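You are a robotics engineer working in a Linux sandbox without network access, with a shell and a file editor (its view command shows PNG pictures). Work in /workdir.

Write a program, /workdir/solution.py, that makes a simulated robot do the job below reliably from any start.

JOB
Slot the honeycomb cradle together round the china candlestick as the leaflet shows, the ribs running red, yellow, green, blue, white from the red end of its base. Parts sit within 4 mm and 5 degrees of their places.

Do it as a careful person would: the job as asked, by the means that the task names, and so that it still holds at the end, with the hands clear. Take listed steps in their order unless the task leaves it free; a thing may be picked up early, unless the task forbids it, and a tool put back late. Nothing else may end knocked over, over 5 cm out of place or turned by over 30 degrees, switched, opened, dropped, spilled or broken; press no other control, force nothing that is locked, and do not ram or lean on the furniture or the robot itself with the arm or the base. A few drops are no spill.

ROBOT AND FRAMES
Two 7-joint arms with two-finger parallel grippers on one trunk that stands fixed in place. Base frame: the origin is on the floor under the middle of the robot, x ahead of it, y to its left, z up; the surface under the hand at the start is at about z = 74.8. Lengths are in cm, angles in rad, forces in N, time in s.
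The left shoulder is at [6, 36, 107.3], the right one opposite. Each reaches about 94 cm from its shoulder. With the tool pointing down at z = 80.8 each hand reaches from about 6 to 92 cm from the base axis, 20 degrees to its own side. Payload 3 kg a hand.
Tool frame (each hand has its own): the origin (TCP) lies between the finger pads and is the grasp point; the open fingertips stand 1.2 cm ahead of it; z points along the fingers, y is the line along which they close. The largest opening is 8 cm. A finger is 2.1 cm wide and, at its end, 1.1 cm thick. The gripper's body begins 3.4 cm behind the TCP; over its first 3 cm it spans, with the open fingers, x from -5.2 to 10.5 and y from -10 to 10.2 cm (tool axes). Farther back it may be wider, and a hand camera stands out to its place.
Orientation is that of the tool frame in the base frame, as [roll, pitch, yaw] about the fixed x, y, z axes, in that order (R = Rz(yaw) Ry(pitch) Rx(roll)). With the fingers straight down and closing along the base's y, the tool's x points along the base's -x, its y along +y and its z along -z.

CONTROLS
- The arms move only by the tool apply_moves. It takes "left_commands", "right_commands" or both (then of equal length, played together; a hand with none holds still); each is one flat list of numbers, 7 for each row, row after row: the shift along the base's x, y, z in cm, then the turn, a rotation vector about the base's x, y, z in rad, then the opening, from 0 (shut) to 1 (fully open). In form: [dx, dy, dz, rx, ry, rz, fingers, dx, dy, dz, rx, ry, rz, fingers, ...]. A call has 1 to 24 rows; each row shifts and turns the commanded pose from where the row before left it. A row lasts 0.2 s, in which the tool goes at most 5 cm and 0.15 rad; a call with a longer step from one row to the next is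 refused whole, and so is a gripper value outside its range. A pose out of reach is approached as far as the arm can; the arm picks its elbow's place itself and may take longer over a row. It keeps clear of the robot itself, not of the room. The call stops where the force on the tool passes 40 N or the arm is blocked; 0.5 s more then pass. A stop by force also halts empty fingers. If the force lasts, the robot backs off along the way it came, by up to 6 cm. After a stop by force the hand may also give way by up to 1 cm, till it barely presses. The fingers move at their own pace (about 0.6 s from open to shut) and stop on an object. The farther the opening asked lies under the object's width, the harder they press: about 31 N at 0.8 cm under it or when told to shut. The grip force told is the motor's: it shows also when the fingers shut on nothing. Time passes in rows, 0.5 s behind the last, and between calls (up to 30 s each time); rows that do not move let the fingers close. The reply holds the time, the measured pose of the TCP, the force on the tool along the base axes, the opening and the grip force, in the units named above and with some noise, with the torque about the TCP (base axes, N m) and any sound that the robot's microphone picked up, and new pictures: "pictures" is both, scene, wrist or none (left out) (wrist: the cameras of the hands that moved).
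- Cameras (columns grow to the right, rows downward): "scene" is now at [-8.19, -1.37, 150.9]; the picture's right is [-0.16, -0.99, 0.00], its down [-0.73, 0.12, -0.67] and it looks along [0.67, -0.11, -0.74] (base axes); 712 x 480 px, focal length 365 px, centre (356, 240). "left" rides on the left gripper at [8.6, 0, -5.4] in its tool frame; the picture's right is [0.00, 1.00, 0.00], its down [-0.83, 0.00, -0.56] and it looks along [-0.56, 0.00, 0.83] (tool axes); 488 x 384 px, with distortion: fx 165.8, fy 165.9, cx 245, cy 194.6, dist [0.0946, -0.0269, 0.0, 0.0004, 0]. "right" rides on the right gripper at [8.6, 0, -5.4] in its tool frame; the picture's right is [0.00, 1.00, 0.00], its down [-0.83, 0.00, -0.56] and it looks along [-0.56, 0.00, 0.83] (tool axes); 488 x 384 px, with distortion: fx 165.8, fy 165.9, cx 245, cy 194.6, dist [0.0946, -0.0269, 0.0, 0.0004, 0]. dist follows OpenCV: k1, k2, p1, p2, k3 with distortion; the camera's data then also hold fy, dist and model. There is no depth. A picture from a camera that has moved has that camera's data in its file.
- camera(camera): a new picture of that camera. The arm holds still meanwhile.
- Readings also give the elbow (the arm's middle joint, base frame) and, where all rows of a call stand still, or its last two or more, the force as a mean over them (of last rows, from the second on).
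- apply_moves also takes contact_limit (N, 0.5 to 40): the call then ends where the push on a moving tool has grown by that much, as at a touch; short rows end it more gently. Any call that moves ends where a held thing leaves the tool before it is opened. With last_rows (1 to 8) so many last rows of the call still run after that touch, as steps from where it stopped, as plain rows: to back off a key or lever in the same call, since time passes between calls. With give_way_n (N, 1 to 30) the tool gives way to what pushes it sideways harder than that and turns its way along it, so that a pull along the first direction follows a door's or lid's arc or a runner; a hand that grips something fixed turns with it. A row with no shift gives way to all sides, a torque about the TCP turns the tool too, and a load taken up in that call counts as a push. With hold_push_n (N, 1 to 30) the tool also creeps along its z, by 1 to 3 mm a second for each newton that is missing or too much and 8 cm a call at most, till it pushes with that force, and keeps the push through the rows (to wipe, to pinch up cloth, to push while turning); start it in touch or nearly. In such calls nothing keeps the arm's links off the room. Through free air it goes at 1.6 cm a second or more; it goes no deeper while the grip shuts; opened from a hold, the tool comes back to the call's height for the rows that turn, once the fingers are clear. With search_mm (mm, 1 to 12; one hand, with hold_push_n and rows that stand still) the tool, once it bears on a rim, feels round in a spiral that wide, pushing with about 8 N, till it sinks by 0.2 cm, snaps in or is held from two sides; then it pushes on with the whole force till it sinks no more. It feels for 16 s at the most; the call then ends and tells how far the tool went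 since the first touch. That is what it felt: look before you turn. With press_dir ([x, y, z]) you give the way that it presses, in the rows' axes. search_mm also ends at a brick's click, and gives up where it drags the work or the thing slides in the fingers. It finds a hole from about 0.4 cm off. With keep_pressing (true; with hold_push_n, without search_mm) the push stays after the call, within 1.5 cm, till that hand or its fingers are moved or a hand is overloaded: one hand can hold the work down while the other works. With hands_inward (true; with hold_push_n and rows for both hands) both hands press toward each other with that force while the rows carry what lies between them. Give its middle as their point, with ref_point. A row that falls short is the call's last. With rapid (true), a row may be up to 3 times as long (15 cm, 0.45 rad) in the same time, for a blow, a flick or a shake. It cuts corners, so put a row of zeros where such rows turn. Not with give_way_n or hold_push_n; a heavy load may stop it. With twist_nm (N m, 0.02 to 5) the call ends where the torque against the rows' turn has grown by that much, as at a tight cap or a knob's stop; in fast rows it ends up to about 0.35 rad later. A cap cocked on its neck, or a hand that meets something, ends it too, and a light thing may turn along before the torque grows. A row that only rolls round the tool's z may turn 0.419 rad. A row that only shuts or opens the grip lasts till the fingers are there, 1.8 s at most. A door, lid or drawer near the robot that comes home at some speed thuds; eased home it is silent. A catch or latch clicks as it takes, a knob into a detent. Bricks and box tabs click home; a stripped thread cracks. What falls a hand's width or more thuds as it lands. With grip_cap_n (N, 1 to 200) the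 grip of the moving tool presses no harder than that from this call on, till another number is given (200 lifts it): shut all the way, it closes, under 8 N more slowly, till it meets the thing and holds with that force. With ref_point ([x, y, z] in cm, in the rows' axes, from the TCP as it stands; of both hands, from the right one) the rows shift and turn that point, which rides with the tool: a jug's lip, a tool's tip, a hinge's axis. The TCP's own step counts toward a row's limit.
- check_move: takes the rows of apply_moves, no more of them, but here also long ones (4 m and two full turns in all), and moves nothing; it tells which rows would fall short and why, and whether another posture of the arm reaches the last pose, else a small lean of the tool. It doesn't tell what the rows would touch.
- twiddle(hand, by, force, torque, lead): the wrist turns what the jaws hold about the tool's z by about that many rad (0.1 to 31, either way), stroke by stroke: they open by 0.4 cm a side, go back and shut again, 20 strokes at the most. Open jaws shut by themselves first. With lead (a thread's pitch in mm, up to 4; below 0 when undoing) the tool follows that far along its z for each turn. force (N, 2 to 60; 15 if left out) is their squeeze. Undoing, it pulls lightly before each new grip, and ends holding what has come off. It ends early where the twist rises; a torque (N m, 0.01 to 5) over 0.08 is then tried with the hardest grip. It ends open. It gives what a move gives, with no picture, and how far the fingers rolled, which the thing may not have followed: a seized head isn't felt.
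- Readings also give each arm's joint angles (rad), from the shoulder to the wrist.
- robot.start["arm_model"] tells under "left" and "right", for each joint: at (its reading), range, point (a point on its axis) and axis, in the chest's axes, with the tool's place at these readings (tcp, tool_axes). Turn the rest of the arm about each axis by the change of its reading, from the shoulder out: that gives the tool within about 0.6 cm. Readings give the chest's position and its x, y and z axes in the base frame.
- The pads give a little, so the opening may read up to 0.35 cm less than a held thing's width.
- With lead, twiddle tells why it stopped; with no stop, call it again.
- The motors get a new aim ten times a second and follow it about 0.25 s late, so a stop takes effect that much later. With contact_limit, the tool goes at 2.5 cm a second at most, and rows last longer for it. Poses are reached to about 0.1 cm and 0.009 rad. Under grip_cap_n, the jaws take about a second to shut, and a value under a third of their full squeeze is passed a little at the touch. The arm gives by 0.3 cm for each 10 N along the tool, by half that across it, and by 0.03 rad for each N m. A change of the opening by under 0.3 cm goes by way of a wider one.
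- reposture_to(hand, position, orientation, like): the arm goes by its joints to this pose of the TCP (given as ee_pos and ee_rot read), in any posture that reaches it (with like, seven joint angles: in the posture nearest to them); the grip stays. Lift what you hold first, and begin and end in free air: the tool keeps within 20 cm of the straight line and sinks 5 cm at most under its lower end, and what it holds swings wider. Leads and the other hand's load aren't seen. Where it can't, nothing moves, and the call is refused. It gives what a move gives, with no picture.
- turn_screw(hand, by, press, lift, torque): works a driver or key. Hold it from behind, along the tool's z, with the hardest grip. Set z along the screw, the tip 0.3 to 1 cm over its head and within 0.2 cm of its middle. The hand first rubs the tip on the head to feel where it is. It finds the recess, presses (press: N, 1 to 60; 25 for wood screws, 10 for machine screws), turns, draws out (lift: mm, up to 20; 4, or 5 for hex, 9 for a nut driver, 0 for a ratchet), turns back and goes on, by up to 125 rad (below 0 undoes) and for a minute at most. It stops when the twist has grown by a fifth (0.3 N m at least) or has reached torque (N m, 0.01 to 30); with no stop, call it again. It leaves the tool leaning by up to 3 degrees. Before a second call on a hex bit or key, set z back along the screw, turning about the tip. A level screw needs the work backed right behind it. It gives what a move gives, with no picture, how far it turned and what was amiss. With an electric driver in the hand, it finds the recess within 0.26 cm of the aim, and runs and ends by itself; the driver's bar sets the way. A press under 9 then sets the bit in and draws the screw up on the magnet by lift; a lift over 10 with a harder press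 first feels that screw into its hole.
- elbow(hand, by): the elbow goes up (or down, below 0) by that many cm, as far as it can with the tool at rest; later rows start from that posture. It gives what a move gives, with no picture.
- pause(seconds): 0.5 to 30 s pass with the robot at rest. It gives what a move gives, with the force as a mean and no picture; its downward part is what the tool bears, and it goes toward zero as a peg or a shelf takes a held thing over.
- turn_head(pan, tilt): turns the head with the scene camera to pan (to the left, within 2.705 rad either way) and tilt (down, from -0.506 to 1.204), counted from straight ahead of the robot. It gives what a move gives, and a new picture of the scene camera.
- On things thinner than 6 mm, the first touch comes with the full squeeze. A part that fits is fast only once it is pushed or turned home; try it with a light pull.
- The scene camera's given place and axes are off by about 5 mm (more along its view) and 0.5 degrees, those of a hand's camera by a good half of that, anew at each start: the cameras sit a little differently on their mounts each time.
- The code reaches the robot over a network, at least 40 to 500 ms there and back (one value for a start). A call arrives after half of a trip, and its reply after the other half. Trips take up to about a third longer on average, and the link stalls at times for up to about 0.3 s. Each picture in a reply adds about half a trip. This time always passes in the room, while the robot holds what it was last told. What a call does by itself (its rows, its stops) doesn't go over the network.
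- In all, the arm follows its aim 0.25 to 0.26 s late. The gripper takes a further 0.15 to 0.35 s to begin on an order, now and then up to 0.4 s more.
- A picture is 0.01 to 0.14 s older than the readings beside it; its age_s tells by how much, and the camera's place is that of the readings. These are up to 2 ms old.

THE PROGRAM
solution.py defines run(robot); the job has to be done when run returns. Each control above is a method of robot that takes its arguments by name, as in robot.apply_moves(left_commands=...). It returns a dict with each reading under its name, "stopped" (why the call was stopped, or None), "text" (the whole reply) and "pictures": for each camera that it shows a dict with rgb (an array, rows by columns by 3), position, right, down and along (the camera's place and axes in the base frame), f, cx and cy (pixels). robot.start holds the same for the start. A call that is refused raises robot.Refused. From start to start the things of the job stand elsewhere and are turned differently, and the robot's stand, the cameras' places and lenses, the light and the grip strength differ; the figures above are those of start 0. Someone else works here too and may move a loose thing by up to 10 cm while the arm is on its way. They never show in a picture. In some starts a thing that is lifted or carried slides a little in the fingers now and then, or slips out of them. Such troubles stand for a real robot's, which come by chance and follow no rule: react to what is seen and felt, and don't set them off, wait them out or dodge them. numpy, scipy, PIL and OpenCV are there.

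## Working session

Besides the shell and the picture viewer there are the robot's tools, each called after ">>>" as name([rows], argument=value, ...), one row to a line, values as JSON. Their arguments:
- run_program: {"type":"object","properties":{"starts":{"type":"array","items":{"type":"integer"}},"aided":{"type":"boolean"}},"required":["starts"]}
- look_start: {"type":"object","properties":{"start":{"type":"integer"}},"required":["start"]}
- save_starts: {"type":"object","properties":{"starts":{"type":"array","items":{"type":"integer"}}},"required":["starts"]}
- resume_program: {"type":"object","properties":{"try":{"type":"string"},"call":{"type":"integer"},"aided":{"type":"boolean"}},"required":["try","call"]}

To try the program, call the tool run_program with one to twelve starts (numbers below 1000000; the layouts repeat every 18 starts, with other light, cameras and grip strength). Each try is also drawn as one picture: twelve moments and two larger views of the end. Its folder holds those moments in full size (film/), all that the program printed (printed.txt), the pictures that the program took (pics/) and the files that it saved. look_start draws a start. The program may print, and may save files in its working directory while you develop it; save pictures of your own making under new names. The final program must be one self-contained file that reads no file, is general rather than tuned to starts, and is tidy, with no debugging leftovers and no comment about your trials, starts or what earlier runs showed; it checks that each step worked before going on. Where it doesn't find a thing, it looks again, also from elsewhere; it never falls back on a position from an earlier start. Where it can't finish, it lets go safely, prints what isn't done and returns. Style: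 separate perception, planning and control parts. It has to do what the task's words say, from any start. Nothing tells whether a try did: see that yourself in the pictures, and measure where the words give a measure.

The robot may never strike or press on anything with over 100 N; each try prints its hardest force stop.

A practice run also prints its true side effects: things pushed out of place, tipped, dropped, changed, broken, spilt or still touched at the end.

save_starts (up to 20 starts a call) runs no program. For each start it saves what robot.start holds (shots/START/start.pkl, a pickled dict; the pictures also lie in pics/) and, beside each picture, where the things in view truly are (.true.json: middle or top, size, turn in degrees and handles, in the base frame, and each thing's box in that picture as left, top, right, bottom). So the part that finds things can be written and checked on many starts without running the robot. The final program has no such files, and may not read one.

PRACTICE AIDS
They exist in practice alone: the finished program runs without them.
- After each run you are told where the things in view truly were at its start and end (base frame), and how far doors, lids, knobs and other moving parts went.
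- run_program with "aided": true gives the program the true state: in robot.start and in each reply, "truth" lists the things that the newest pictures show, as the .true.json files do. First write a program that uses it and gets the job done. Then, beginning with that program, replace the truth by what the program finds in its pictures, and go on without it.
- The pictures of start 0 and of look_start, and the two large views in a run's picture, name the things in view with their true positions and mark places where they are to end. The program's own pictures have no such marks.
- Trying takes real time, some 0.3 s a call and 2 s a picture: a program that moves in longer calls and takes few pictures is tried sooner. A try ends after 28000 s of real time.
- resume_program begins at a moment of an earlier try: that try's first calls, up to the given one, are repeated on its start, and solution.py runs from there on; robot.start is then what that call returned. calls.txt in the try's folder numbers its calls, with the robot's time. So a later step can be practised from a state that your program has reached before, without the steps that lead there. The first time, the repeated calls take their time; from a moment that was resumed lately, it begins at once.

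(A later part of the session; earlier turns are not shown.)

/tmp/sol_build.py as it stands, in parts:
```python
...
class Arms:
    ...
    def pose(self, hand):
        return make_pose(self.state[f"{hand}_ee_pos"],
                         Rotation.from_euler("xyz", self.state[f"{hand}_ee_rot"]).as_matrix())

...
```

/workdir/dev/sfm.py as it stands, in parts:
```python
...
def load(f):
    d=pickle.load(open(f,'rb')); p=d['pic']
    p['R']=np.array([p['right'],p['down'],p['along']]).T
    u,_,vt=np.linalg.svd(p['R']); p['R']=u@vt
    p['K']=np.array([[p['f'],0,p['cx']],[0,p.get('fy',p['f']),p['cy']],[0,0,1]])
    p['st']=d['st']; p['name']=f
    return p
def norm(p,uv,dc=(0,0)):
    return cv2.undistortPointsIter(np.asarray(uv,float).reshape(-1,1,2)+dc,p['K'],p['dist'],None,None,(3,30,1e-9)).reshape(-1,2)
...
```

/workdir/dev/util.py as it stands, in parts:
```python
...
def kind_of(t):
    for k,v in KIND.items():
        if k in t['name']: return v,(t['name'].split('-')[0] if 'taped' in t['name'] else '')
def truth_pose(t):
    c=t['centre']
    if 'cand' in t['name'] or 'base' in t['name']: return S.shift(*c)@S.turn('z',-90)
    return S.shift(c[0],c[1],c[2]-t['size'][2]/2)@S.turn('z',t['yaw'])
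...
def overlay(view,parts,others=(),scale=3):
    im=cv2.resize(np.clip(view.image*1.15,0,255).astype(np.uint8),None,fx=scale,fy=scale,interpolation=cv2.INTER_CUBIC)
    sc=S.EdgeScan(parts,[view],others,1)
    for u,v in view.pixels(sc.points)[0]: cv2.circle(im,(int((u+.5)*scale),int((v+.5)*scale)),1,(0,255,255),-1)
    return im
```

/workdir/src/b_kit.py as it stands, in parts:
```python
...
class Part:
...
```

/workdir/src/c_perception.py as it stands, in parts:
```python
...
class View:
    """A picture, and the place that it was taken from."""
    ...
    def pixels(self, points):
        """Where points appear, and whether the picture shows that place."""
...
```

```bash
cd /workdir; awk '/===== fit .*candlest/{c++} c==1' runs/010_start23/dev.txt | head -42 | cut -c1-260; echo;  awk '/===== fit .*yellow lower/{c++} c>=1' runs/010_start29/dev.txt | cut -c1-200 | head -40 | sort | uniq -c | sort -rn | head -20
```

```text
===== fit ['candlestick']
  #290 538.2 l park n24 [37.04, 40.16, 116.7] F [-0.1, 0.6, 0.3] [0.0, -0.02, 0.01] w 7.99 0.1 q [-2.3  1.1  2.5  2.5 -0.6  1.6  0.5] 
  #291 539.4 l park n2 [37.05, 40.13, 116.69] F [-0.07, -0.06, -0.18] [0.03, 0.01, -0.01] w 7.99 0.1 q [-2.3  1.1  2.5  2.5 -0.6  1.6  0.5] 
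   plan right at [0.7 0.  0.5] z [-0.  0. -1.] yaw 90 90 lean [0.   0.33] [0.37 0.02] cost 2.1 stretch 57.3 49.9 bend 0.64 0.56
  #294 545.6 r look_closely n19 [72.96, -31.93, 86.03] F [0.53, 0.26, -0.14] [0.01, 0.0, -0.02] w 8.01 0.0 q [ 0.2  0.6 -0.1  1.8 -0.9  0.7 -1.2] 
  #297 548.6 r look_closely n5 [64.07, -31.97, 86.18] F [-0.97, 0.41, -0.05] [-0.02, -0.01, -0.01] w 8.01 0.0 q [ 0.3  0.4 -0.1  2.2 -1.   0.6 -1.1] 
   settle 0.16
   prepared candlestick true off [ 0.02 -0.06 -0.07] yaw -9.0 -90.1 tilt 90 
  #300 552.4 r pick_up n9 [71.66, -37.5, 83.9] F [0.1, 0.7, -0.3] [0.02, -0.02, 0.0] w 5.89 0.1 q [-0.2  0.6  0.2  1.8 -0.1  0.7 -1.5] 
  #301 554.0 r pick_up n4 [71.49, -37.35, 83.81] F [0.25, 0.16, -0.18] [0.0, 0.02, 0.02] w 5.89 0.0 q [-0.2  0.6  0.2  1.8 -0.2  0.7 -1.5] 
  #302 555.4 r pick_up n3 [71.5, -37.26, 83.8] F [0.06, 0.48, 0.02] [0.02, 0.01, 0.0] w 5.89 0.0 q [-0.2  0.6  0.2  1.8 -0.1  0.7 -1.5] 
   still 0.14
  #305 559.7 r pick_up n10 [71.66, -37.4, 78.73] F [-0.1, -0.3, -0.5] [-0.03, -0.01, 0.01] w 5.89 0.0 q [-0.2  0.7  0.1  1.8 -0.2  0.6 -1.5] 
  #306 561.6 r pick_up n3 [71.63, -37.4, 78.73] F [-0.47, 0.03, 0.03] [-0.01, -0.03, 0.01] w 4.34 19.3 q [-0.2  0.7  0.1  1.8 -0.2  0.6 -1.5] 
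  #307 563.4 r pick_up n5 [71.41, -37.43, 81.49] F [0.4, 0.1, -2.2] [-0.08, 0.01, 0.0] w 4.32 19.6 q [-0.2  0.7  0.2  1.8 -0.2  0.7 -1.5] 
  #309 567.1 r deliver n16 [64.47, -23.96, 91.63] F [0.2, -3.2, 1.4] [0.06, 0.01, 0.01] w 4.3 19.3 q [-0.   0.3  0.3  2.  -0.2  0.8 -1.2] stops so far: 1, the hardest at 49 N stopped in row 11 (right hand): the force on the tool passed its limit at 49 N (the r
  #311 571.0 r deliver n11 [71.09, -37.41, 81.45] F [0.0, -0.1, -1.9] [-0.12, 0.01, -0.03] w 4.3 19.6 q [-0.2  0.7  0.2  1.8 -0.2  0.7 -1.5] stops so far: 1, the hardest at 49 N
  #312 572.3 r deliver n3 [71.54, -37.36, 81.43] F [-0.04, -0.02, -2.83] [-0.09, 0.03, 0.01] w 4.3 19.0 q [-0.2  0.7  0.2  1.8 -0.2  0.7 -1.5] stops so far: 1, the hardest at 49 N
  #313 573.7 r deliver n3 [71.57, -37.26, 81.45] F [-0.05, 0.26, -2.39] [-0.11, -0.02, -0.01] w 4.3 19.7 q [-0.2  0.7  0.2  1.8 -0.2  0.7 -1.5] stops so far: 1, the hardest at 49 N
  #314 576.1 r lower n8 [71.69, -37.29, 79.53] F [-0.4, 0.6, -1.1] [-0.02, -0.02, -0.03] w 4.3 18.7 q [-0.2  0.7  0.2  1.8 -0.2  0.7 -1.5] stops so far: 1, the hardest at 49 N stopped in row 8 (right hand): the force on the tool changed by as much as was asked
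  #315 577.9 r let_go n3 [71.69, -37.17, 79.43] F [-0.34, -0.26, 0.35] [-0.01, 0.01, 0.01] w 4.77 0.6 q [-0.2  0.7  0.2  1.8 -0.2  0.7 -1.5] stops so far: 1, the hardest at 49 N
  #316 579.7 r let_go n5 [71.7, -37.23, 85.48] F [0.4, 0.3, 0.0] [0.0, 0.0, 0.04] w 4.77 0.1 q [-0.2  0.6  0.2  1.8 -0.2  0.8 -1.5] stops so far: 1, the hardest at 49 N
===== search ['candlestick']
  #318 583.1 r search n8 [63.52, -37.55, 89.92] F [-0.44, -0.09, -0.25] [0.01, 0.01, 0.0] w 7.97 0.1 q [ 0.2  0.4 -0.1  2.  -0.7  0.9 -0.9] stops so far: 1, the hardest at 49 N
  #321 586.4 r search n7 [63.61, -23.52, 89.87] F [0.07, 0.54, -0.01] [0.02, 0.01, 0.02] w 7.97 0.0 q [ 0.3  0.5  0.   1.9 -0.6  1.1 -0.8] stops so far: 1, the hardest at 49 N
  #324 589.6 r search n7 [74.31, -24.56, 90.16] F [0.64, 0.23, -0.13] [-0.01, 0.02, -0.04] w 7.97 0.0 q [ 0.2  0.6  0.   1.7 -0.8  0.9 -1.2] stops so far: 1, the hardest at 49 N
  #327 592.9 r search n7 [74.55, -37.91, 89.9] F [0.02, -0.57, 0.33] [0.0, -0.02, 0.0] w 7.97 0.0 q [ 0.1  0.6 -0.   1.8 -0.9  0.7 -1.4] stops so far: 1, the hardest at 49 N
  #330 595.8 r search n5 [68.24, -31.26, 90.1] F [-0.66, 0.54, -0.13] [-0.02, -0.02, -0.04] w 7.97 0.1 q [ 0.2  0.4 -0.   2.  -0.9  0.7 -1.2] stops so far: 1, the hardest at 49 N
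   FAILED deliver
   plan right at [0.7 0.  0.5] z [-0.  0. -1.] yaw 91 90 lean [-0.    0.02] [0.37 0.02] cost 2.2 stretch 57.2 49.9 bend 0.64 0.56
  #334 600.8 r look_closely n5 [72.85, -32.83, 85.93] F [0.46, -0.2, 0.06] [0.01, 0.01, -0.02] w 7.97 0.1 q [ 0.1  0.6 -0.   1.9 -0.9  0.7 -1.2] stops so far: 1, the hardest at 49 N
  #337 603.8 r look_closely n5 [63.94, -32.43, 85.92] F [-0.95, 0.38, 0.07] [-0.02, 0.01, 0.01] w 7.97 0.0 q [ 0.2  0.4 -0.1  2.2 -1.1  0.6 -1.1] stops so far: 1, the hardest at 49 N
   settle 0.17
   prepared candlestick true off [ 0.02 -0.01  0.02] yaw 1.0 -88.5 tilt 90 
  #340 607.8 r pick_up n9 [71.61, -37.64, 83.7] F [-0.2, 0.0, 1.1] [0.04, 0.02, 0.01] w 5.88 0.0 q [-0.2  0.6  0.2  1.8 -0.2  0.7 -1.5] stops so far: 1, the hardest at 49 N
  #341 609.4 r pick_up n4 [71.38, -37.75, 83.88] F [-0.26, 0.25, -0.29] [-0.01, 0.01, 0.03] w 5.88 0.1 q [-0.2  0.6  0.2  1.8 -0.2  0.7 -1.5] stops so far: 1, the hardest at 49 N
  #342 610.8 r pick_up n3 [71.41, -37.65, 83.66] F [0.01, 0.08, 0.15] [0.0, -0.02, 0.0] w 5.88 0.2 q [-0.2  0.6  0.2  1.8 -0.2  0.7 -1.5] stops so far: 1, the hardest at 49 N
   still 0.15
  #345 615.0 r pick_up n10 [71.47, -37.69, 78.9] F [-0.1, -0.6, 0.5] [-0.01, 0.02, 0.03] w 5.88 0.1 q [-0.2  0.7  0.2  1.8 -0.2  0.7 -1.5] stops so far: 1, the hardest at 49 N
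  #346 617.3 r pick_up n3 [71.45, -37.66, 78.83] F [0.1, 0.0, -0.09] [-0.05, -0.05, 0.0] w 4.36 19.7 q [-0.2  0.7  0.2  1.8 -0.2  0.7 -1.5] stops so far: 1, the hardest at 49 N
  #347 619.1 r pick_up n5 [71.41, -37.79, 81.36] F [-0.8, -0.9, -3.1] [-0.09, -0.01, -0.03] w 4.36 19.6 q [-0.2  0.7  0.2  1.8 -0.2  0.7 -1.5] stops so far: 1, the hardest at 49 N
  #349 623.8 r deliver n16 [58.42, -10.24, 90.58] F [0.07, 0.72, -2.19] [-0.11, 0.0, 0.01] w 4.36 20.4 q [ 0.1  0.4  0.4  2.1 -0.2  0.7 -1. ] stops so far: 1, the hardest at 49 N

      4    check right hand would fall short: row 2, 3, 4, 5, 6, 7 (row 2: the arm would meet the other arm; short by 12.1 cm and 0.087 rad; another posture of the arm reaches t
      3    check right hand would fall short: row 4, 5, 6, 7, 8, 9, 10, 11, 12 (row 4: the arm would meet the other arm; short by 10.9 cm and 0.401 rad; another posture of the a
      3    check right hand would fall short: row 4, 5, 6, 7, 8, 9 (row 4: the arm would meet the other arm; short by 12.9 cm and 0.471 rad; another posture of the arm reaches t
      3    check right hand would fall short: row 4, 5, 6, 7, 8, 9 (row 4: the arm would meet the other arm; short by 10.9 cm and 0.401 rad; another posture of the arm reaches t
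      2    check right hand would fall short: row 4, 8, 9, 10, 11, 12, 13 (row 4: the arm would meet the other arm; short by 3.6 cm and 0.14 rad; another posture of the arm reac
      2    check right hand would fall short: row 4, 8, 9, 10, 11 (row 4: the arm would meet the other arm; short by 3.6 cm and 0.14 rad; another posture of the arm reaches the 
      2    check right hand would fall short: row 4, 5, 6, 7, 8, 9, 10, 11, 12, 13 (row 4: the arm would meet the other arm; short by 12.2 cm and 0.454 rad; another posture of t
      2    check right hand would fall short: row 4, 5, 6, 7, 8, 9, 10, 11, 12, 13 (row 4: the arm would meet the other arm; short by 11.6 cm and 0.436 rad; another posture of t
      2    check right hand would fall short: row 4, 5, 6, 7, 8, 9, 10, 11 (row 4: the arm would meet the other arm; short by 11.6 cm and 0.436 rad; another posture of the arm r
      2    check right hand would fall short: row 4, 5, 6, 7, 8, 9 (row 4: the arm would meet the other arm; short by 12.2 cm and 0.454 rad; another posture of the arm reaches t
      2    check right hand would fall short: row 2, 3, 6, 7, 8, 9 (row 2: the arm would meet the other arm; short by 5.9 cm and 0.035 rad; another posture of the arm reaches th
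      2    check right hand would fall short: row 2, 3, 4, 5, 6, 7 (row 2: the arm would meet the other arm; short by 6.8 cm and 0.052 rad; another posture of the arm reaches th
      2    check right hand would fall short: row 2, 3, 4, 5, 6 (row 2: the arm would meet the other arm; short by 6.8 cm and 0.052 rad; another posture of the arm reaches the l
      1 ===== fit ['yellow lower rib']
      1   #176 311.3 l park n23 [37.05, 44.66, 116.8] F [0.05, 1.07, 0.06] [0.02, 0.0, 0.01] w 8.02 0.1 q [-0.9 -0.9  0.5  2.5  0.3  1.5 -0.6] 
      1    check right hand would fall short: row 4, 5, 6, 7, 8, 9, 10, 11, 12, 13 (row 4: the arm would meet the other arm; short by 6.2 cm and 0.244 rad; another posture of th
      1    check right hand would fall short: row 4, 5, 6, 7, 8, 9, 10, 11 (row 4: the arm would meet the other arm; short by 11.8 cm and 0.436 rad; another posture of the arm r
      1    check right hand would fall short: row 4, 5, 6, 7, 8, 9, 10 (row 4: the arm would meet the other arm; short by 12.9 cm and 0.471 rad; another posture of the arm reach
      1    check right hand would fall short: row 4, 5, 6, 7, 8, 9 (row 4: the arm would meet the other arm; short by 6.2 cm and 0.244 rad; another posture of the arm reaches th
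      1    check right hand would fall short: row 2, 3, 6, 7 (row 2: the arm would meet the other arm; short by 5.9 cm and 0.035 rad; another posture of the arm reaches the last
```

```bash
cd /workdir; cat > dev/hist.py <<'E'
import sys,pickle
L=pickle.load(open(f'/workdir/runs/{sys.argv[1]}/log.pkl','rb')); last=None
for i,e in enumerate(L):
    T=[t for t in e['reply'].get('truth') or [] if sys.argv[2] in t['name']]
    s=sorted((tuple(round(x,1) for x in t['centre']),t['yaw'],t.get('tilt')) for t in T)
    if s and s!=last and (len(sys.argv)<4 or int(sys.argv[3])<=i<=int(sys.argv[4])): print(i,e['tag'],s); last=s
E
python3 dev/hist.py 010_start25 wall 55 130; python3 dev/hist.py 010_start20 "white-taped lower" 250 300; python3 dev/hist.py 010_start23 cand 290 360; grep "^  #309" runs/010_start23/dev.txt | cut -c150-; python3 - <<'E'
import pickle
L=pickle.load(open('/workdir/runs/010_start23/log.pkl','rb')); print(L[309]['reply']['text']); import numpy as np
print(np.cumsum(np.reshape(L[309]['args']['right_commands'],(-1,7))[:,:3],0)+L[307]['reply']['right_ee_pos'])
L=pickle.load(open('/workdir/runs/010_start20/log.pkl','rb')); print(L[268]['reply']['text'])
E
grep plan runs/008_start11/dev.txt | head -8 | cut -c1-170;  awk '/===== fit .*candlest/{c++} c==1' runs/010_start26/dev.txt | grep -v look_cl | head -62 | cut -c1-130
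```

```text
55 survey [((85.5, 16.5, 79.4), -90.0, 0), ((88.6, 16.5, 79.4), -90.0, 0)]
82 pick_up [((85.5, 16.5, 79.4), -90.0, 0), ((88.7, 16.5, 79.4), -90.0, 0)]
83 pick_up [((84.9, 16.5, 79.4), -90.0, 10), ((87.8, 16.5, 79.4), -90.0, 12)]
84 pick_up [((84.5, 16.4, 81.6), -90.0, 10), ((87.8, 16.5, 79.4), -90.0, 12)]
86 deliver [((63.3, -9.5, 84.1), -90.0, 0), ((87.8, 16.5, 79.4), -90.0, 12)]
87 deliver [((63.5, -9.5, 84.2), -90.0, 0), ((87.8, 16.5, 79.4), -90.0, 12)]
88 deliver [((63.4, -9.5, 84.2), -90.0, 1), ((87.8, 16.5, 79.4), -90.0, 12)]
89 lower [((63.2, -9.4, 80.9), -90.0, 1), ((87.8, 16.5, 79.4), -90.0, 12)]
90 let_go [((63.2, -9.5, 80.9), -90.0, 0), ((87.8, 16.5, 79.4), -90.0, 12)]
250 prepare [((61.5, 19.0, 77.3), 0.0, 0)]
265 pick_up [((61.5, 19.1, 77.3), 0.0, 0)]
266 pick_up [((61.5, 19.0, 79.9), 0.0, 0)]
268 deliver [((59.3, 13.8, 76.5), -21.0, 90)]
290 park [((71.5, -36.7, 78.3), -9.0, 90)]
306 pick_up [((71.6, -36.6, 78.3), -178.0, 90)]
307 pick_up [((71.4, -36.6, 81.1), -91.0, 70)]
309 deliver [((64.5, -23.1, 91.2), -89.0, 69)]
310 deliver [((64.4, -23.1, 91.2), -89.0, 69)]
311 deliver [((71.1, -36.6, 81.1), -90.0, 70)]
312 deliver [((71.6, -36.5, 81.1), -91.0, 70)]
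313 deliver [((71.6, -36.4, 81.1), -90.0, 70)]
314 lower [((71.7, -36.4, 79.1), -91.0, 79)]
315 let_go [((71.6, -37.0, 78.3), -1.0, 90)]
316 let_go [((71.4, -37.0, 78.3), 1.0, 90)]
346 pick_up [((71.4, -37.0, 78.2), 1.0, 90)]
347 pick_up [((71.4, -37.2, 80.8), 0.0, 90)]
348 deliver [((71.4, -37.1, 80.8), 0.0, 90)]
349 deliver [((58.4, -9.6, 90.0), -2.0, 89)]
350 deliver [((58.3, -9.4, 89.9), -3.0, 89)]
351 deliver [((58.3, -9.6, 89.8), -4.0, 89)]
352 lower [((58.2, -9.5, 82.6), -5.0, 89)]
353 let_go [((58.3, -9.6, 81.2), -2.0, 90)]
r: 1, the hardest at 49 N stopped in row 11 (right hand): the force on the tool passed its limit at 49 N (the readings are from after the stop); the commanded pose is now the measured one
time_s: 567.1
left_ee_pos: [36.99, 40.17, 116.71]
left_ee_rot: [3.14, 0.004, -3.142]
left_ft_force: [0.2, 1.1, 0.4]
left_ft_torque: [0.01, 0.02, -0.02]
left_grip_width: 7.99
left_gripper_force: 0.2
left_joint angles: [-2.255, 1.1, 2.491, 2.478, -0.576, 1.646, 0.503]
left_elbow: [-5.89, 58.71, 127.39]
right_ee_pos: [64.47, -23.96, 91.63]
right_ee_rot: [-3.128, -0.021, -1.587]
right_ft_force: [0.2, -3.2, 1.4]
right_ft_torque: [0.06, 0.01, 0.01]
right_grip_width: 4.3
right_gripper_force: 19.3
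right_joint angles: [-0.035, 0.347, 0.251, 2.042, -0.159, 0.759, -1.239]
right_elbow: [24.4, -34.64, 134.35]
right joints allow a turn about the tool's z of: [3.491, -2.967]
chest position: [0.0, -0.01, 107.31]
chest axes: [[1.0, 0.0002, -0.0001], [-0.0002, 1.0, 0.0003], [0.0001, -0.0003, 1.0]]
head pan, tilt: [-0.038, 0.799]
stops so far: 1, the hardest at 49 N
stopped in row 11 (right hand): the force on the tool passed its limit at 49 N (the readings are from after the stop); the commanded pose is now the measured one
[[ 71.41       -37.43        84.4234215 ]
 [ 71.41       -37.43        87.356843  ]
 [ 71.41       -37.43        90.2902645 ]
 [ 70.22426652 -34.94988115  90.30845936]
 [ 69.03853304 -32.4697623   90.32665422]
 [ 67.85279955 -29.98964345  90.34484908]
 [ 66.66706607 -27.5095246   90.36304394]
 [ 65.48133259 -25.02940575  90.3812388 ]
 [ 64.29559911 -22.5492869   90.39943366]
 [ 63.10986562 -20.06916806  90.41762852]
 [ 61.92413214 -17.58904921  90.43582338]
 [ 60.73839866 -15.10893036  90.45401824]
 [ 59.55266518 -12.62881151  90.4722131 ]
 [ 58.3669317  -10.14869266  90.49040796]
 [ 58.3669317  -10.14869266  90.49040796]
 [ 58.3669317  -10.14869266  90.49040796]]
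time_s: 466.7
left_ee_pos: [64.66, 6.59, 93.35]
left_ee_rot: [3.14, -0.487, 2.108]
left_ft_force: [-1.2, -0.6, -1.1]
left_ft_torque: [0.03, -0.04, -0.07]
left_grip_width: 0.0
left_gripper_force: 20.9
left_joint angles: [0.466, 0.764, 0.099, 1.251, -0.288, 1.571, -0.414]
left_elbow: [30.36, 22.98, 124.07]
right_ee_pos: [36.82, -53.52, 117.0]
right_ee_rot: [3.141, -0.003, -3.136]
right_ft_force: [-0.7, -0.8, 0.5]
right_ft_torque: [0.06, -0.02, -0.02]
right_grip_width: 8.02
right_gripper_force: 0.0
right_joint angles: [-0.906, -0.686, 0.302, 2.421, 0.19, 1.389, -0.709]
right_elbow: [-0.65, -23.4, 136.71]
left joints allow a turn about the tool's z of: [3.491, -2.618]
chest position: [-0.05, -0.08, 107.29]
chest axes: [[1.0, -0.0002, 0.0005], [0.0002, 1.0, 0.0005], [-0.0005, -0.0005, 1.0]]
head pan, tilt: [-0.126, 0.771]
stopped in row 13 (left hand): the held thing left the tool; the commanded pose is now the measured one
   plan left of 543 at [-2.25  0.    8.95] z [ 0.  0. -1.] yaw -90 -90 lean [0. 0.] [0. 0.] cost 3.9 stretch 46.3 45.0
   plan left of 294 at [-2.25  0.    8.4 ] z [ 0.  0. -1.] yaw -90 -90 lean [0. 0.] [0. 0.] cost 2.3 stretch 49.4 37.6
   plan left of 294 at [-6.75  0.    8.4 ] z [ 0.  0. -1.] yaw -90 -90 lean [0. 0.] [0. 0.] cost 3.4 stretch 49.0 34.5
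   plan right of 32 at [-7.25  0.    4.9 ] z [ 0.57  0.   -0.82] yaw 180 180 lean [0. 0.] [0. 0.] cost 7.8 stretch 56.3 41.8
   plan right of 176 at [-7.25  0.    4.2 ] z [ 0.57  0.   -0.82] yaw 180 180 lean [0. 0.] [0. 0.] cost 6.0 stretch 53.4 34.3
   plan right of 46 at [-7.25  0.    4.9 ] z [ 0.57  0.   -0.82] yaw 180 180 lean [0. 0.] [0. 0.] cost 7.7 stretch 62.6 30.5
   plan right of 192 at [-7.25  0.    4.2 ] z [ 0.57  0.   -0.82] yaw 180 180 lean [0. 0.] [0. 0.] cost 5.9 stretch 59.6 27.4
   plan right of 1 at [0.2 0.  0.5] z [-0.  0. -1.] yaw 90 90 lean [0. 0.] [0. 0.] cost 1.7 stretch 43.2 43.5
===== fit ['candlestick']
  #288 491.8 l park n24 [36.96, 40.2, 117.19] F [0.1, -0.3, 0.1] [0.01, -0.01, -0.01] w 8.01 0.0 q [-2.3  1.1  2.5  2.5 -0.6  1.7 
  #289 492.8 l park n2 [36.99, 40.15, 117.17] F [0.08, -0.42, 0.13] [0.02, -0.02, 0.0] w 8.01 0.1 q [-2.3  1.1  2.5  2.5 -0.6  1.7
   plan right at [0.7 0.  0.5] z [-0.  0. -1.] yaw 90 90 lean [-0.01  0.64] [0.23 0.04] cost 2.1 stretch 57.2 49.9 bend 0.64 0.56
   settle 0.15
   prepared candlestick true off [ 0.05 -0.1   0.01] yaw -9.0 -90.2 tilt 90 
  #298 503.8 r pick_up n8 [71.49, -37.22, 83.91] F [-0.9, 0.0, 1.0] [0.0, -0.02, -0.01] w 5.91 0.0 q [-0.2  0.6  0.2  1.8 -0.2  0.
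  #299 505.3 r pick_up n4 [71.39, -37.28, 83.79] F [-0.07, -0.21, 0.02] [0.03, -0.01, -0.02] w 5.91 0.1 q [-0.2  0.6  0.2  1.8 -0.
  #300 506.7 r pick_up n4 [71.39, -37.26, 83.68] F [0.27, 0.17, -0.18] [0.0, -0.01, -0.02] w 5.91 0.1 q [-0.2  0.6  0.2  1.8 -0.2 
   still 0.1
  #303 510.5 r pick_up n10 [71.54, -37.23, 78.92] F [0.1, 0.1, 0.7] [-0.02, 0.01, 0.01] w 5.91 0.0 q [-0.2  0.7  0.2  1.8 -0.2  0.
  #304 512.1 r pick_up n3 [71.52, -37.22, 78.87] F [0.04, 0.09, -0.11] [-0.02, -0.02, -0.03] w 4.4 39.8 q [-0.2  0.7  0.2  1.8 -0.
  #305 513.8 r pick_up n5 [71.48, -37.45, 81.2] F [0.5, -0.3, -2.9] [-0.09, 0.04, -0.01] w 4.4 40.2 q [-0.2  0.7  0.2  1.8 -0.2  0
  #307 519.2 r deliver n19 [58.55, -10.11, 90.64] F [-0.27, -0.2, -2.57] [-0.08, 0.03, 0.0] w 4.4 40.2 q [ 0.1  0.4  0.4  2.1 -0.2
  #308 520.8 r deliver n4 [58.24, -10.13, 90.5] F [-0.41, -0.11, -2.15] [-0.11, -0.03, 0.01] w 4.4 40.4 q [ 0.1  0.4  0.4  2.1 -0.
  #309 522.2 r deliver n4 [58.28, -10.16, 90.52] F [-0.32, -0.15, -2.47] [-0.06, -0.02, 0.03] w 4.4 39.8 q [ 0.1  0.3  0.4  2.1 -0
  #310 526.1 r lower n23 [58.17, -10.19, 85.06] F [-0.3, 0.8, -2.5] [-0.06, 0.05, 0.01] w 4.4 39.6 q [ 0.1  0.5  0.3  2.1 -0.2  0.
  #311 527.2 r lower n2 [58.17, -10.21, 85.76] F [0.0, 0.5, -2.6] [-0.1, -0.02, 0.0] w 4.4 39.5 q [ 0.1  0.4  0.3  2.1 -0.2  0.6 -
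  #312 528.0 r lower n1 [58.45, -10.24, 85.81] F [0.3, -0.5, -2.9] [-0.07, -0.02, 0.0] w 4.4 39.3 q [ 0.1  0.4  0.3  2.1 -0.2  0.6
  #313 529.4 r lower n11 [58.49, -10.17, 85.1] F [-0.7, -0.1, -2.4] [-0.08, -0.01, -0.01] w 4.4 40.3 q [ 0.1  0.5  0.3  2.1 -0.2  
  #314 530.5 r lower n2 [58.52, -10.18, 85.77] F [-0.1, -0.6, -2.3] [-0.12, -0.02, 0.0] w 4.4 39.7 q [ 0.1  0.4  0.3  2.1 -0.2  0.
  #315 531.4 r lower n1 [58.22, -10.19, 85.78] F [-0.6, -0.6, -2.7] [-0.05, 0.0, 0.02] w 4.4 39.4 q [ 0.1  0.4  0.3  2.1 -0.2  0.6
  #316 532.8 r lower n11 [58.23, -10.21, 85.07] F [-0.1, 0.4, -2.0] [-0.07, 0.01, 0.01] w 4.4 39.7 q [ 0.1  0.5  0.3  2.1 -0.2  0.
  #317 533.9 r lower n2 [58.21, -10.2, 85.65] F [-0.3, 0.6, -2.2] [-0.06, 0.02, 0.0] w 4.4 40.6 q [ 0.1  0.4  0.3  2.1 -0.2  0.6 -
  #318 534.7 r lower n1 [58.59, -10.14, 85.69] F [0.0, -0.6, -2.1] [-0.12, -0.03, -0.01] w 4.4 39.9 q [ 0.1  0.5  0.3  2.1 -0.2  0
  #319 536.2 r lower n11 [58.53, -10.15, 85.09] F [-0.6, -0.1, -0.7] [-0.09, -0.08, -0.05] w 4.4 39.4 q [ 0.1  0.5  0.3  2.1 -0.2 
  #320 537.3 r lower n2 [58.49, -10.08, 85.77] F [0.2, -0.4, -1.6] [-0.06, 0.0, 0.02] w 4.4 40.3 q [ 0.1  0.4  0.3  2.1 -0.2  0.6 
  #321 538.4 r lower n2 [58.2, -10.26, 85.72] F [0.8, 0.4, -1.8] [-0.08, -0.01, 0.01] w 4.4 39.7 q [ 0.1  0.4  0.3  2.1 -0.2  0.6 
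  #322 539.8 r lower n11 [58.13, -10.26, 85.07] F [0.8, 0.0, -1.6] [-0.1, 0.07, -0.02] w 4.4 39.6 q [ 0.1  0.5  0.3  2.1 -0.2  0.6
   FAILED lower
  #323 542.7 r deliver n10 [58.29, -10.14, 90.54] F [1.1, -0.6, -2.9] [-0.06, -0.02, 0.03] w 4.4 40.1 q [ 0.1  0.4  0.4  2.1 -0.2 
  #325 547.9 r deliver n18 [71.37, -37.18, 81.43] F [0.2, -0.2, -2.2] [-0.06, 0.02, 0.01] w 4.38 39.5 q [-0.2  0.7  0.2  1.8 -0.2 
  #326 549.4 r deliver n4 [71.49, -37.33, 81.48] F [-0.05, 0.0, -2.43] [-0.06, -0.01, 0.01] w 4.38 39.5 q [-0.2  0.7  0.2  1.8 -0.
  #327 551.7 r lower n8 [71.54, -37.34, 79.23] F [-0.4, 0.2, -2.4] [-0.09, 0.01, -0.03] w 4.38 39.1 q [-0.2  0.7  0.2  1.8 -0.2  0
  #328 553.4 r let_go n3 [71.48, -37.28, 79.24] F [-0.08, 0.06, -0.21] [0.03, 0.01, 0.02] w 4.79 0.2 q [-0.2  0.7  0.2  1.8 -0.2  
  #329 555.0 r let_go n5 [71.45, -37.27, 85.1] F [-0.9, 0.6, 0.6] [-0.01, 0.04, 0.01] w 4.79 0.3 q [-0.2  0.6  0.2  1.8 -0.2  0.7 
===== search ['candlestick']
  #331 558.1 r search n8 [63.51, -37.49, 90.11] F [-0.67, -0.04, 0.29] [0.0, 0.0, 0.0] w 8.01 0.0 q [ 0.1  0.4 -0.   2.  -0.7  1. 
  #334 560.9 r search n7 [63.24, -23.41, 90.02] F [0.0, 0.23, -0.06] [0.01, -0.03, 0.03] w 8.01 0.1 q [ 0.3  0.5  0.1  1.9 -0.7  1
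  #337 563.9 r search n7 [77.87, -23.54, 90.07] F [0.67, -0.18, 0.14] [0.01, 0.04, 0.01] w 8.01 0.0 q [ 0.3  0.9  0.1  1.2 -0.6  1
  #340 566.9 r search n7 [77.3, -37.47, 89.94] F [-0.06, -0.4, 0.05] [0.04, -0.03, 0.0] w 8.01 0.1 q [ 0.1  0.8  0.   1.4 -0.7  1.
  #343 569.5 r search n6 [71.5, -30.44, 90.1] F [-0.39, 0.25, 0.45] [-0.03, 0.02, -0.01] w 8.01 0.1 q [ 0.2  0.6  0.   1.6 -0.7  1
   FAILED deliver
   plan right at [0.7 0.  0.5] z [-0.  0. -1.] yaw 91 90 lean [-0.    0.03] [0.23 0.04] cost 2.1 stretch 57.0 49.9 bend 0.64 0.56
   settle 0.15
   prepared candlestick true off [ 0.02 -0.04 -0.01] yaw 0.0 -89.4 tilt 90 
  #353 579.7 r pick_up n8 [71.28, -37.56, 83.87] F [-0.6, -0.1, 0.7] [0.0, 0.0, 0.02] w 5.86 0.1 q [-0.3  0.6  0.3  1.8 -0.2  0.7 
  #354 581.0 r pick_up n3 [71.3, -37.66, 83.79] F [-0.09, -0.1, -0.16] [0.03, -0.01, -0.02] w 5.86 0.1 q [-0.3  0.6  0.3  1.8 -0.2
  #355 582.5 r pick_up n4 [71.3, -37.66, 83.8] F [-0.13, 0.02, -0.07] [-0.01, 0.01, 0.01] w 5.86 0.0 q [-0.3  0.6  0.3  1.8 -0.2  
   still 0.12
  #358 586.5 r pick_up n10 [71.28, -37.67, 78.67] F [-0.2, -0.4, 0.3] [-0.03, -0.01, 0.0] w 5.86 0.0 q [-0.2  0.7  0.2  1.8 -0.3  
  #359 588.1 r pick_up n3 [71.3, -37.67, 78.75] F [0.29, 0.06, 0.11] [0.03, 0.03, -0.02] w 4.34 40.0 q [-0.2  0.7  0.2  1.8 -0.3  
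  #360 589.8 r pick_up n5 [71.24, -37.69, 81.28] F [-0.2, -0.2, -3.3] [-0.08, -0.02, 0.02] w 4.34 40.3 q [-0.3  0.7  0.2  1.8 -0.2
  #362 594.4 r deliver n17 [58.58, -10.06, 90.61] F [-0.52, 0.56, -2.52] [-0.02, -0.01, 0.01] w 4.34 39.7 q [ 0.1  0.4  0.4  2.1 -
  #363 595.8 r deliver n4 [58.2, -10.31, 90.49] F [-0.11, -0.06, -2.5] [-0.08, 0.04, 0.03] w 4.34 40.1 q [ 0.1  0.4  0.4  2.1 -0.2
  #364 597.3 r deliver n4 [58.34, -10.09, 90.54] F [-0.24, -0.06, -2.35] [-0.09, -0.03, 0.01] w 4.34 40.0 q [ 0.   0.4  0.4  2.1 -
  #365 602.1 r lower n23 [58.25, -10.19, 83.16] F [-0.1, -0.3, -2.7] [-0.08, -0.02, 0.0] w 4.34 40.1 q [ 0.1  0.5  0.4  2.1 -0.3  
  #366 603.8 r let_go n3 [58.25, -10.18, 83.16] F [0.0, 0.01, -0.4] [0.02, -0.04, 0.02] w 4.75 0.1 q [ 0.1  0.5  0.4  2.1 -0.3  0.
  #367 606.1 r let_go n8 [58.15, -10.17, 92.73] F [0.1, -0.1, -0.1] [0.01, 0.0, -0.03] w 4.75 0.1 q [ 0.   0.3  0.4  2.1 -0.2  0.8
   seat candlestick [ 0.33 -0.05  0.06] [-0.    0.5  -0.13] 0.12
===== correct ['candlestick']
  #375 618.6 r correct n24 [58.24, -23.24, 90.24] F [0.2, -0.4, 0.4] [0.0, 0.01, -0.05] w 0.01 31.2 q [ 0.4  0.2 -0.1  2.3  0.   0
```

```bash
cd /workdir; python3 dev/logshow.py 010_start20 a 1.3 3 search:0-5
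```

```text
(no output)
```

View /workdir/v/a.png

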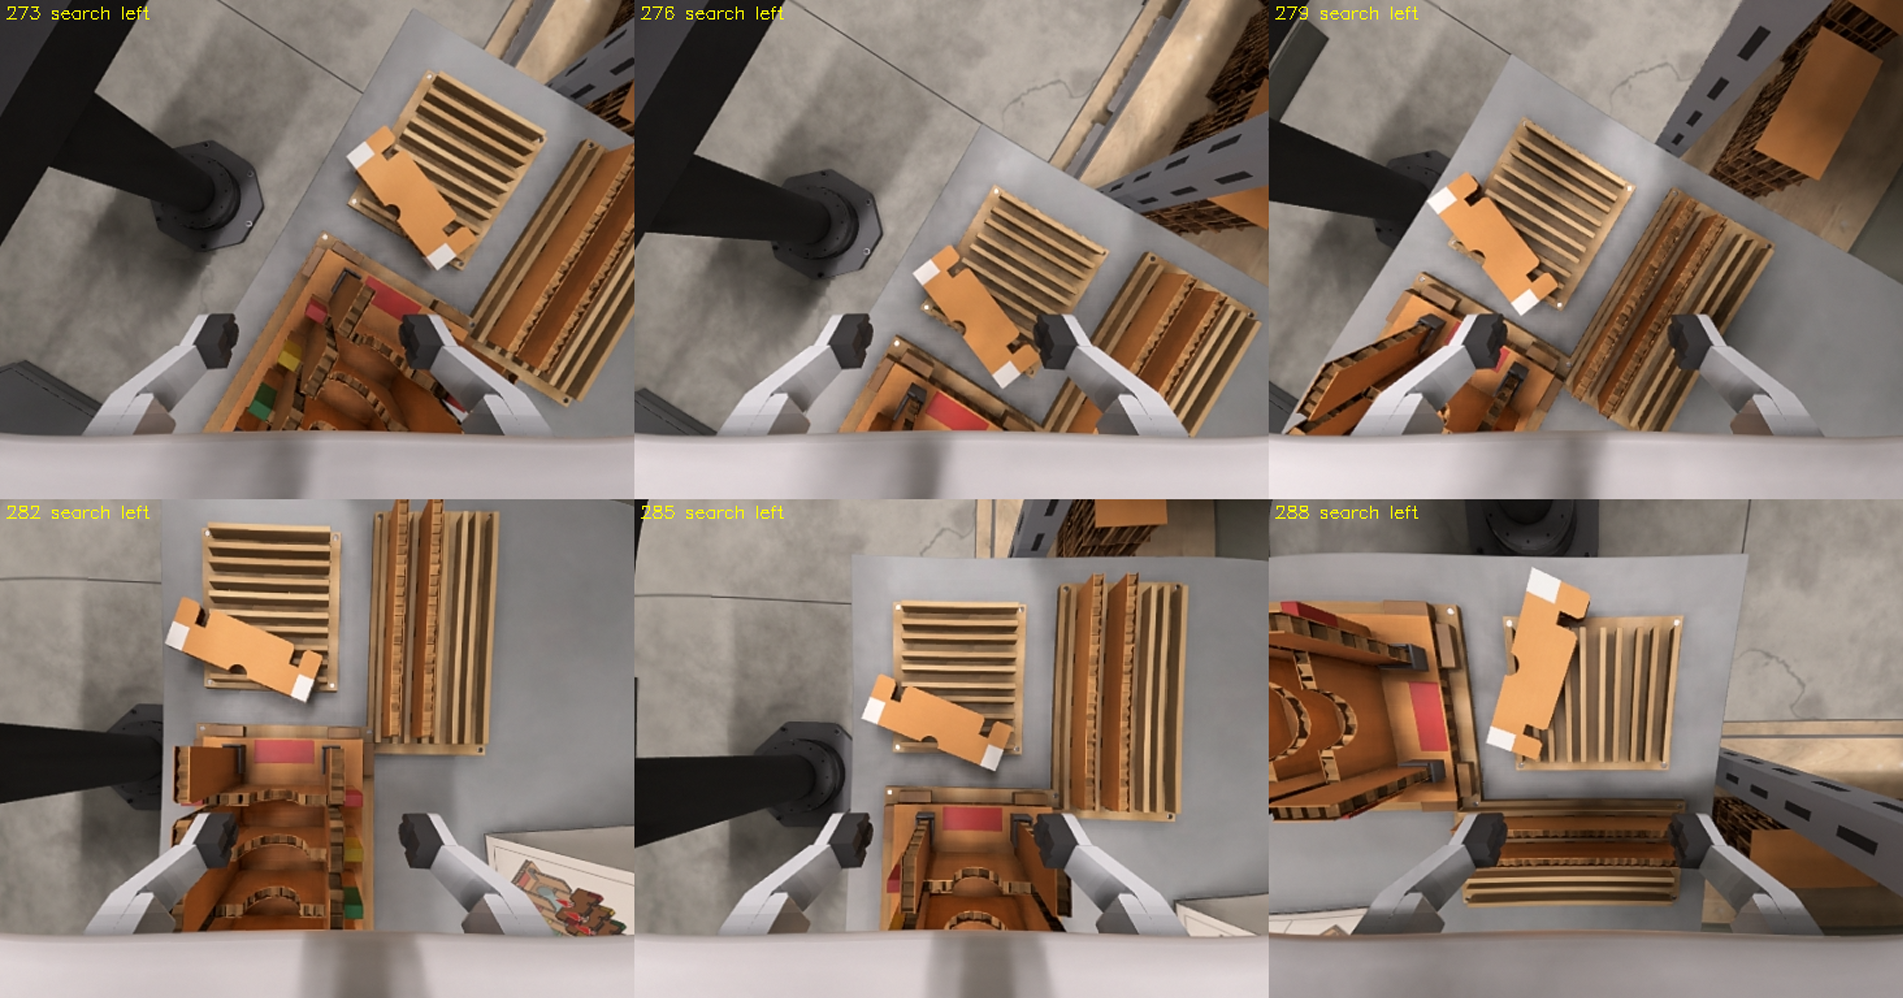

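```bash
cd /workdir; cat > dev/cases.py <<'E'
from util import *
from sol import *
def load(run,kinds):
    L=pickle.load(open(f'/workdir/runs/{run}/log.pkl','rb')); out=[]
    for kind,p,vs,others in pickle.load(open(f'/workdir/runs/{run}/cases.pkl','rb')):
        if kind not in kinds or not vs: continue
        views=[]
        for i,h,cam,tool in vs:
            pic=L[i]['reply']['pictures'][h]; v=View(dict(pic,rgb=cv2.imdecode(pic['rgb'],1)),tool,[e['reply'][h+'_grip_width'] for e in L[:i+1] if h+'_grip_width' in e['reply']][-1]); v.camera=cam; v.index=i; views.append(v)
        part=Part(*p); T=[t for i,*_ in vs for t in L[i]['reply'].get('truth') or [] if kind_of(t)==p[:2]]
        t=min(T,key=lambda t:np.linalg.norm(truth_pose(t)[:3,3]-part.pose[:3,3])) if T else None
        out.append((part,views,[Part(*o) for o in others],t))
    return out
R10=[f'010_start{s}' for s in (36,19,20,22,23,24,25,26,29,32)]
E
cat > dev/t3.py <<'E'
import sys; sys.path.insert(0,'/workdir/dev')
from cases import *
C=load('010_start24',['seat']); ims=[]
for k in (0,2,4,10,15):
    part,views,others,t=C[k]; p=Part(part.kind,part.colour,truth_pose(t)); print(p.name,t['centre'],t['size'])
    for v in views:
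        im=overlay(v,[p],others,4); c=(v.pixels(p.top)[0]*4).astype(int); im=cv2.copyMakeBorder(im,400,400,400,400,0)
        ims.append(im[c[1]+400-300:c[1]+400+300,c[0]+400-300:c[0]+400+300])
cv2.imwrite('v/a.png',np.vstack([np.hstack(ims[0:6:2]),np.hstack(ims[1:6:2])])[...,::-1])
E
python3 dev/t3.py
```

```text
side wall [58.4, 0.3, 80.9] [26.6, 1.0, 9.2]
red lower rib [63.3, 9.4, 78.8] [15.0, 1.0, 5.0]
green lower rib [63.3, 0.5, 78.8] [15.0, 1.0, 5.0]
red upper rib [63.3, 9.4, 83.9] [15.0, 1.0, 5.2]
top rail [60.6, 0.7, 86.1] [22.4, 1.0, 3.6]
```

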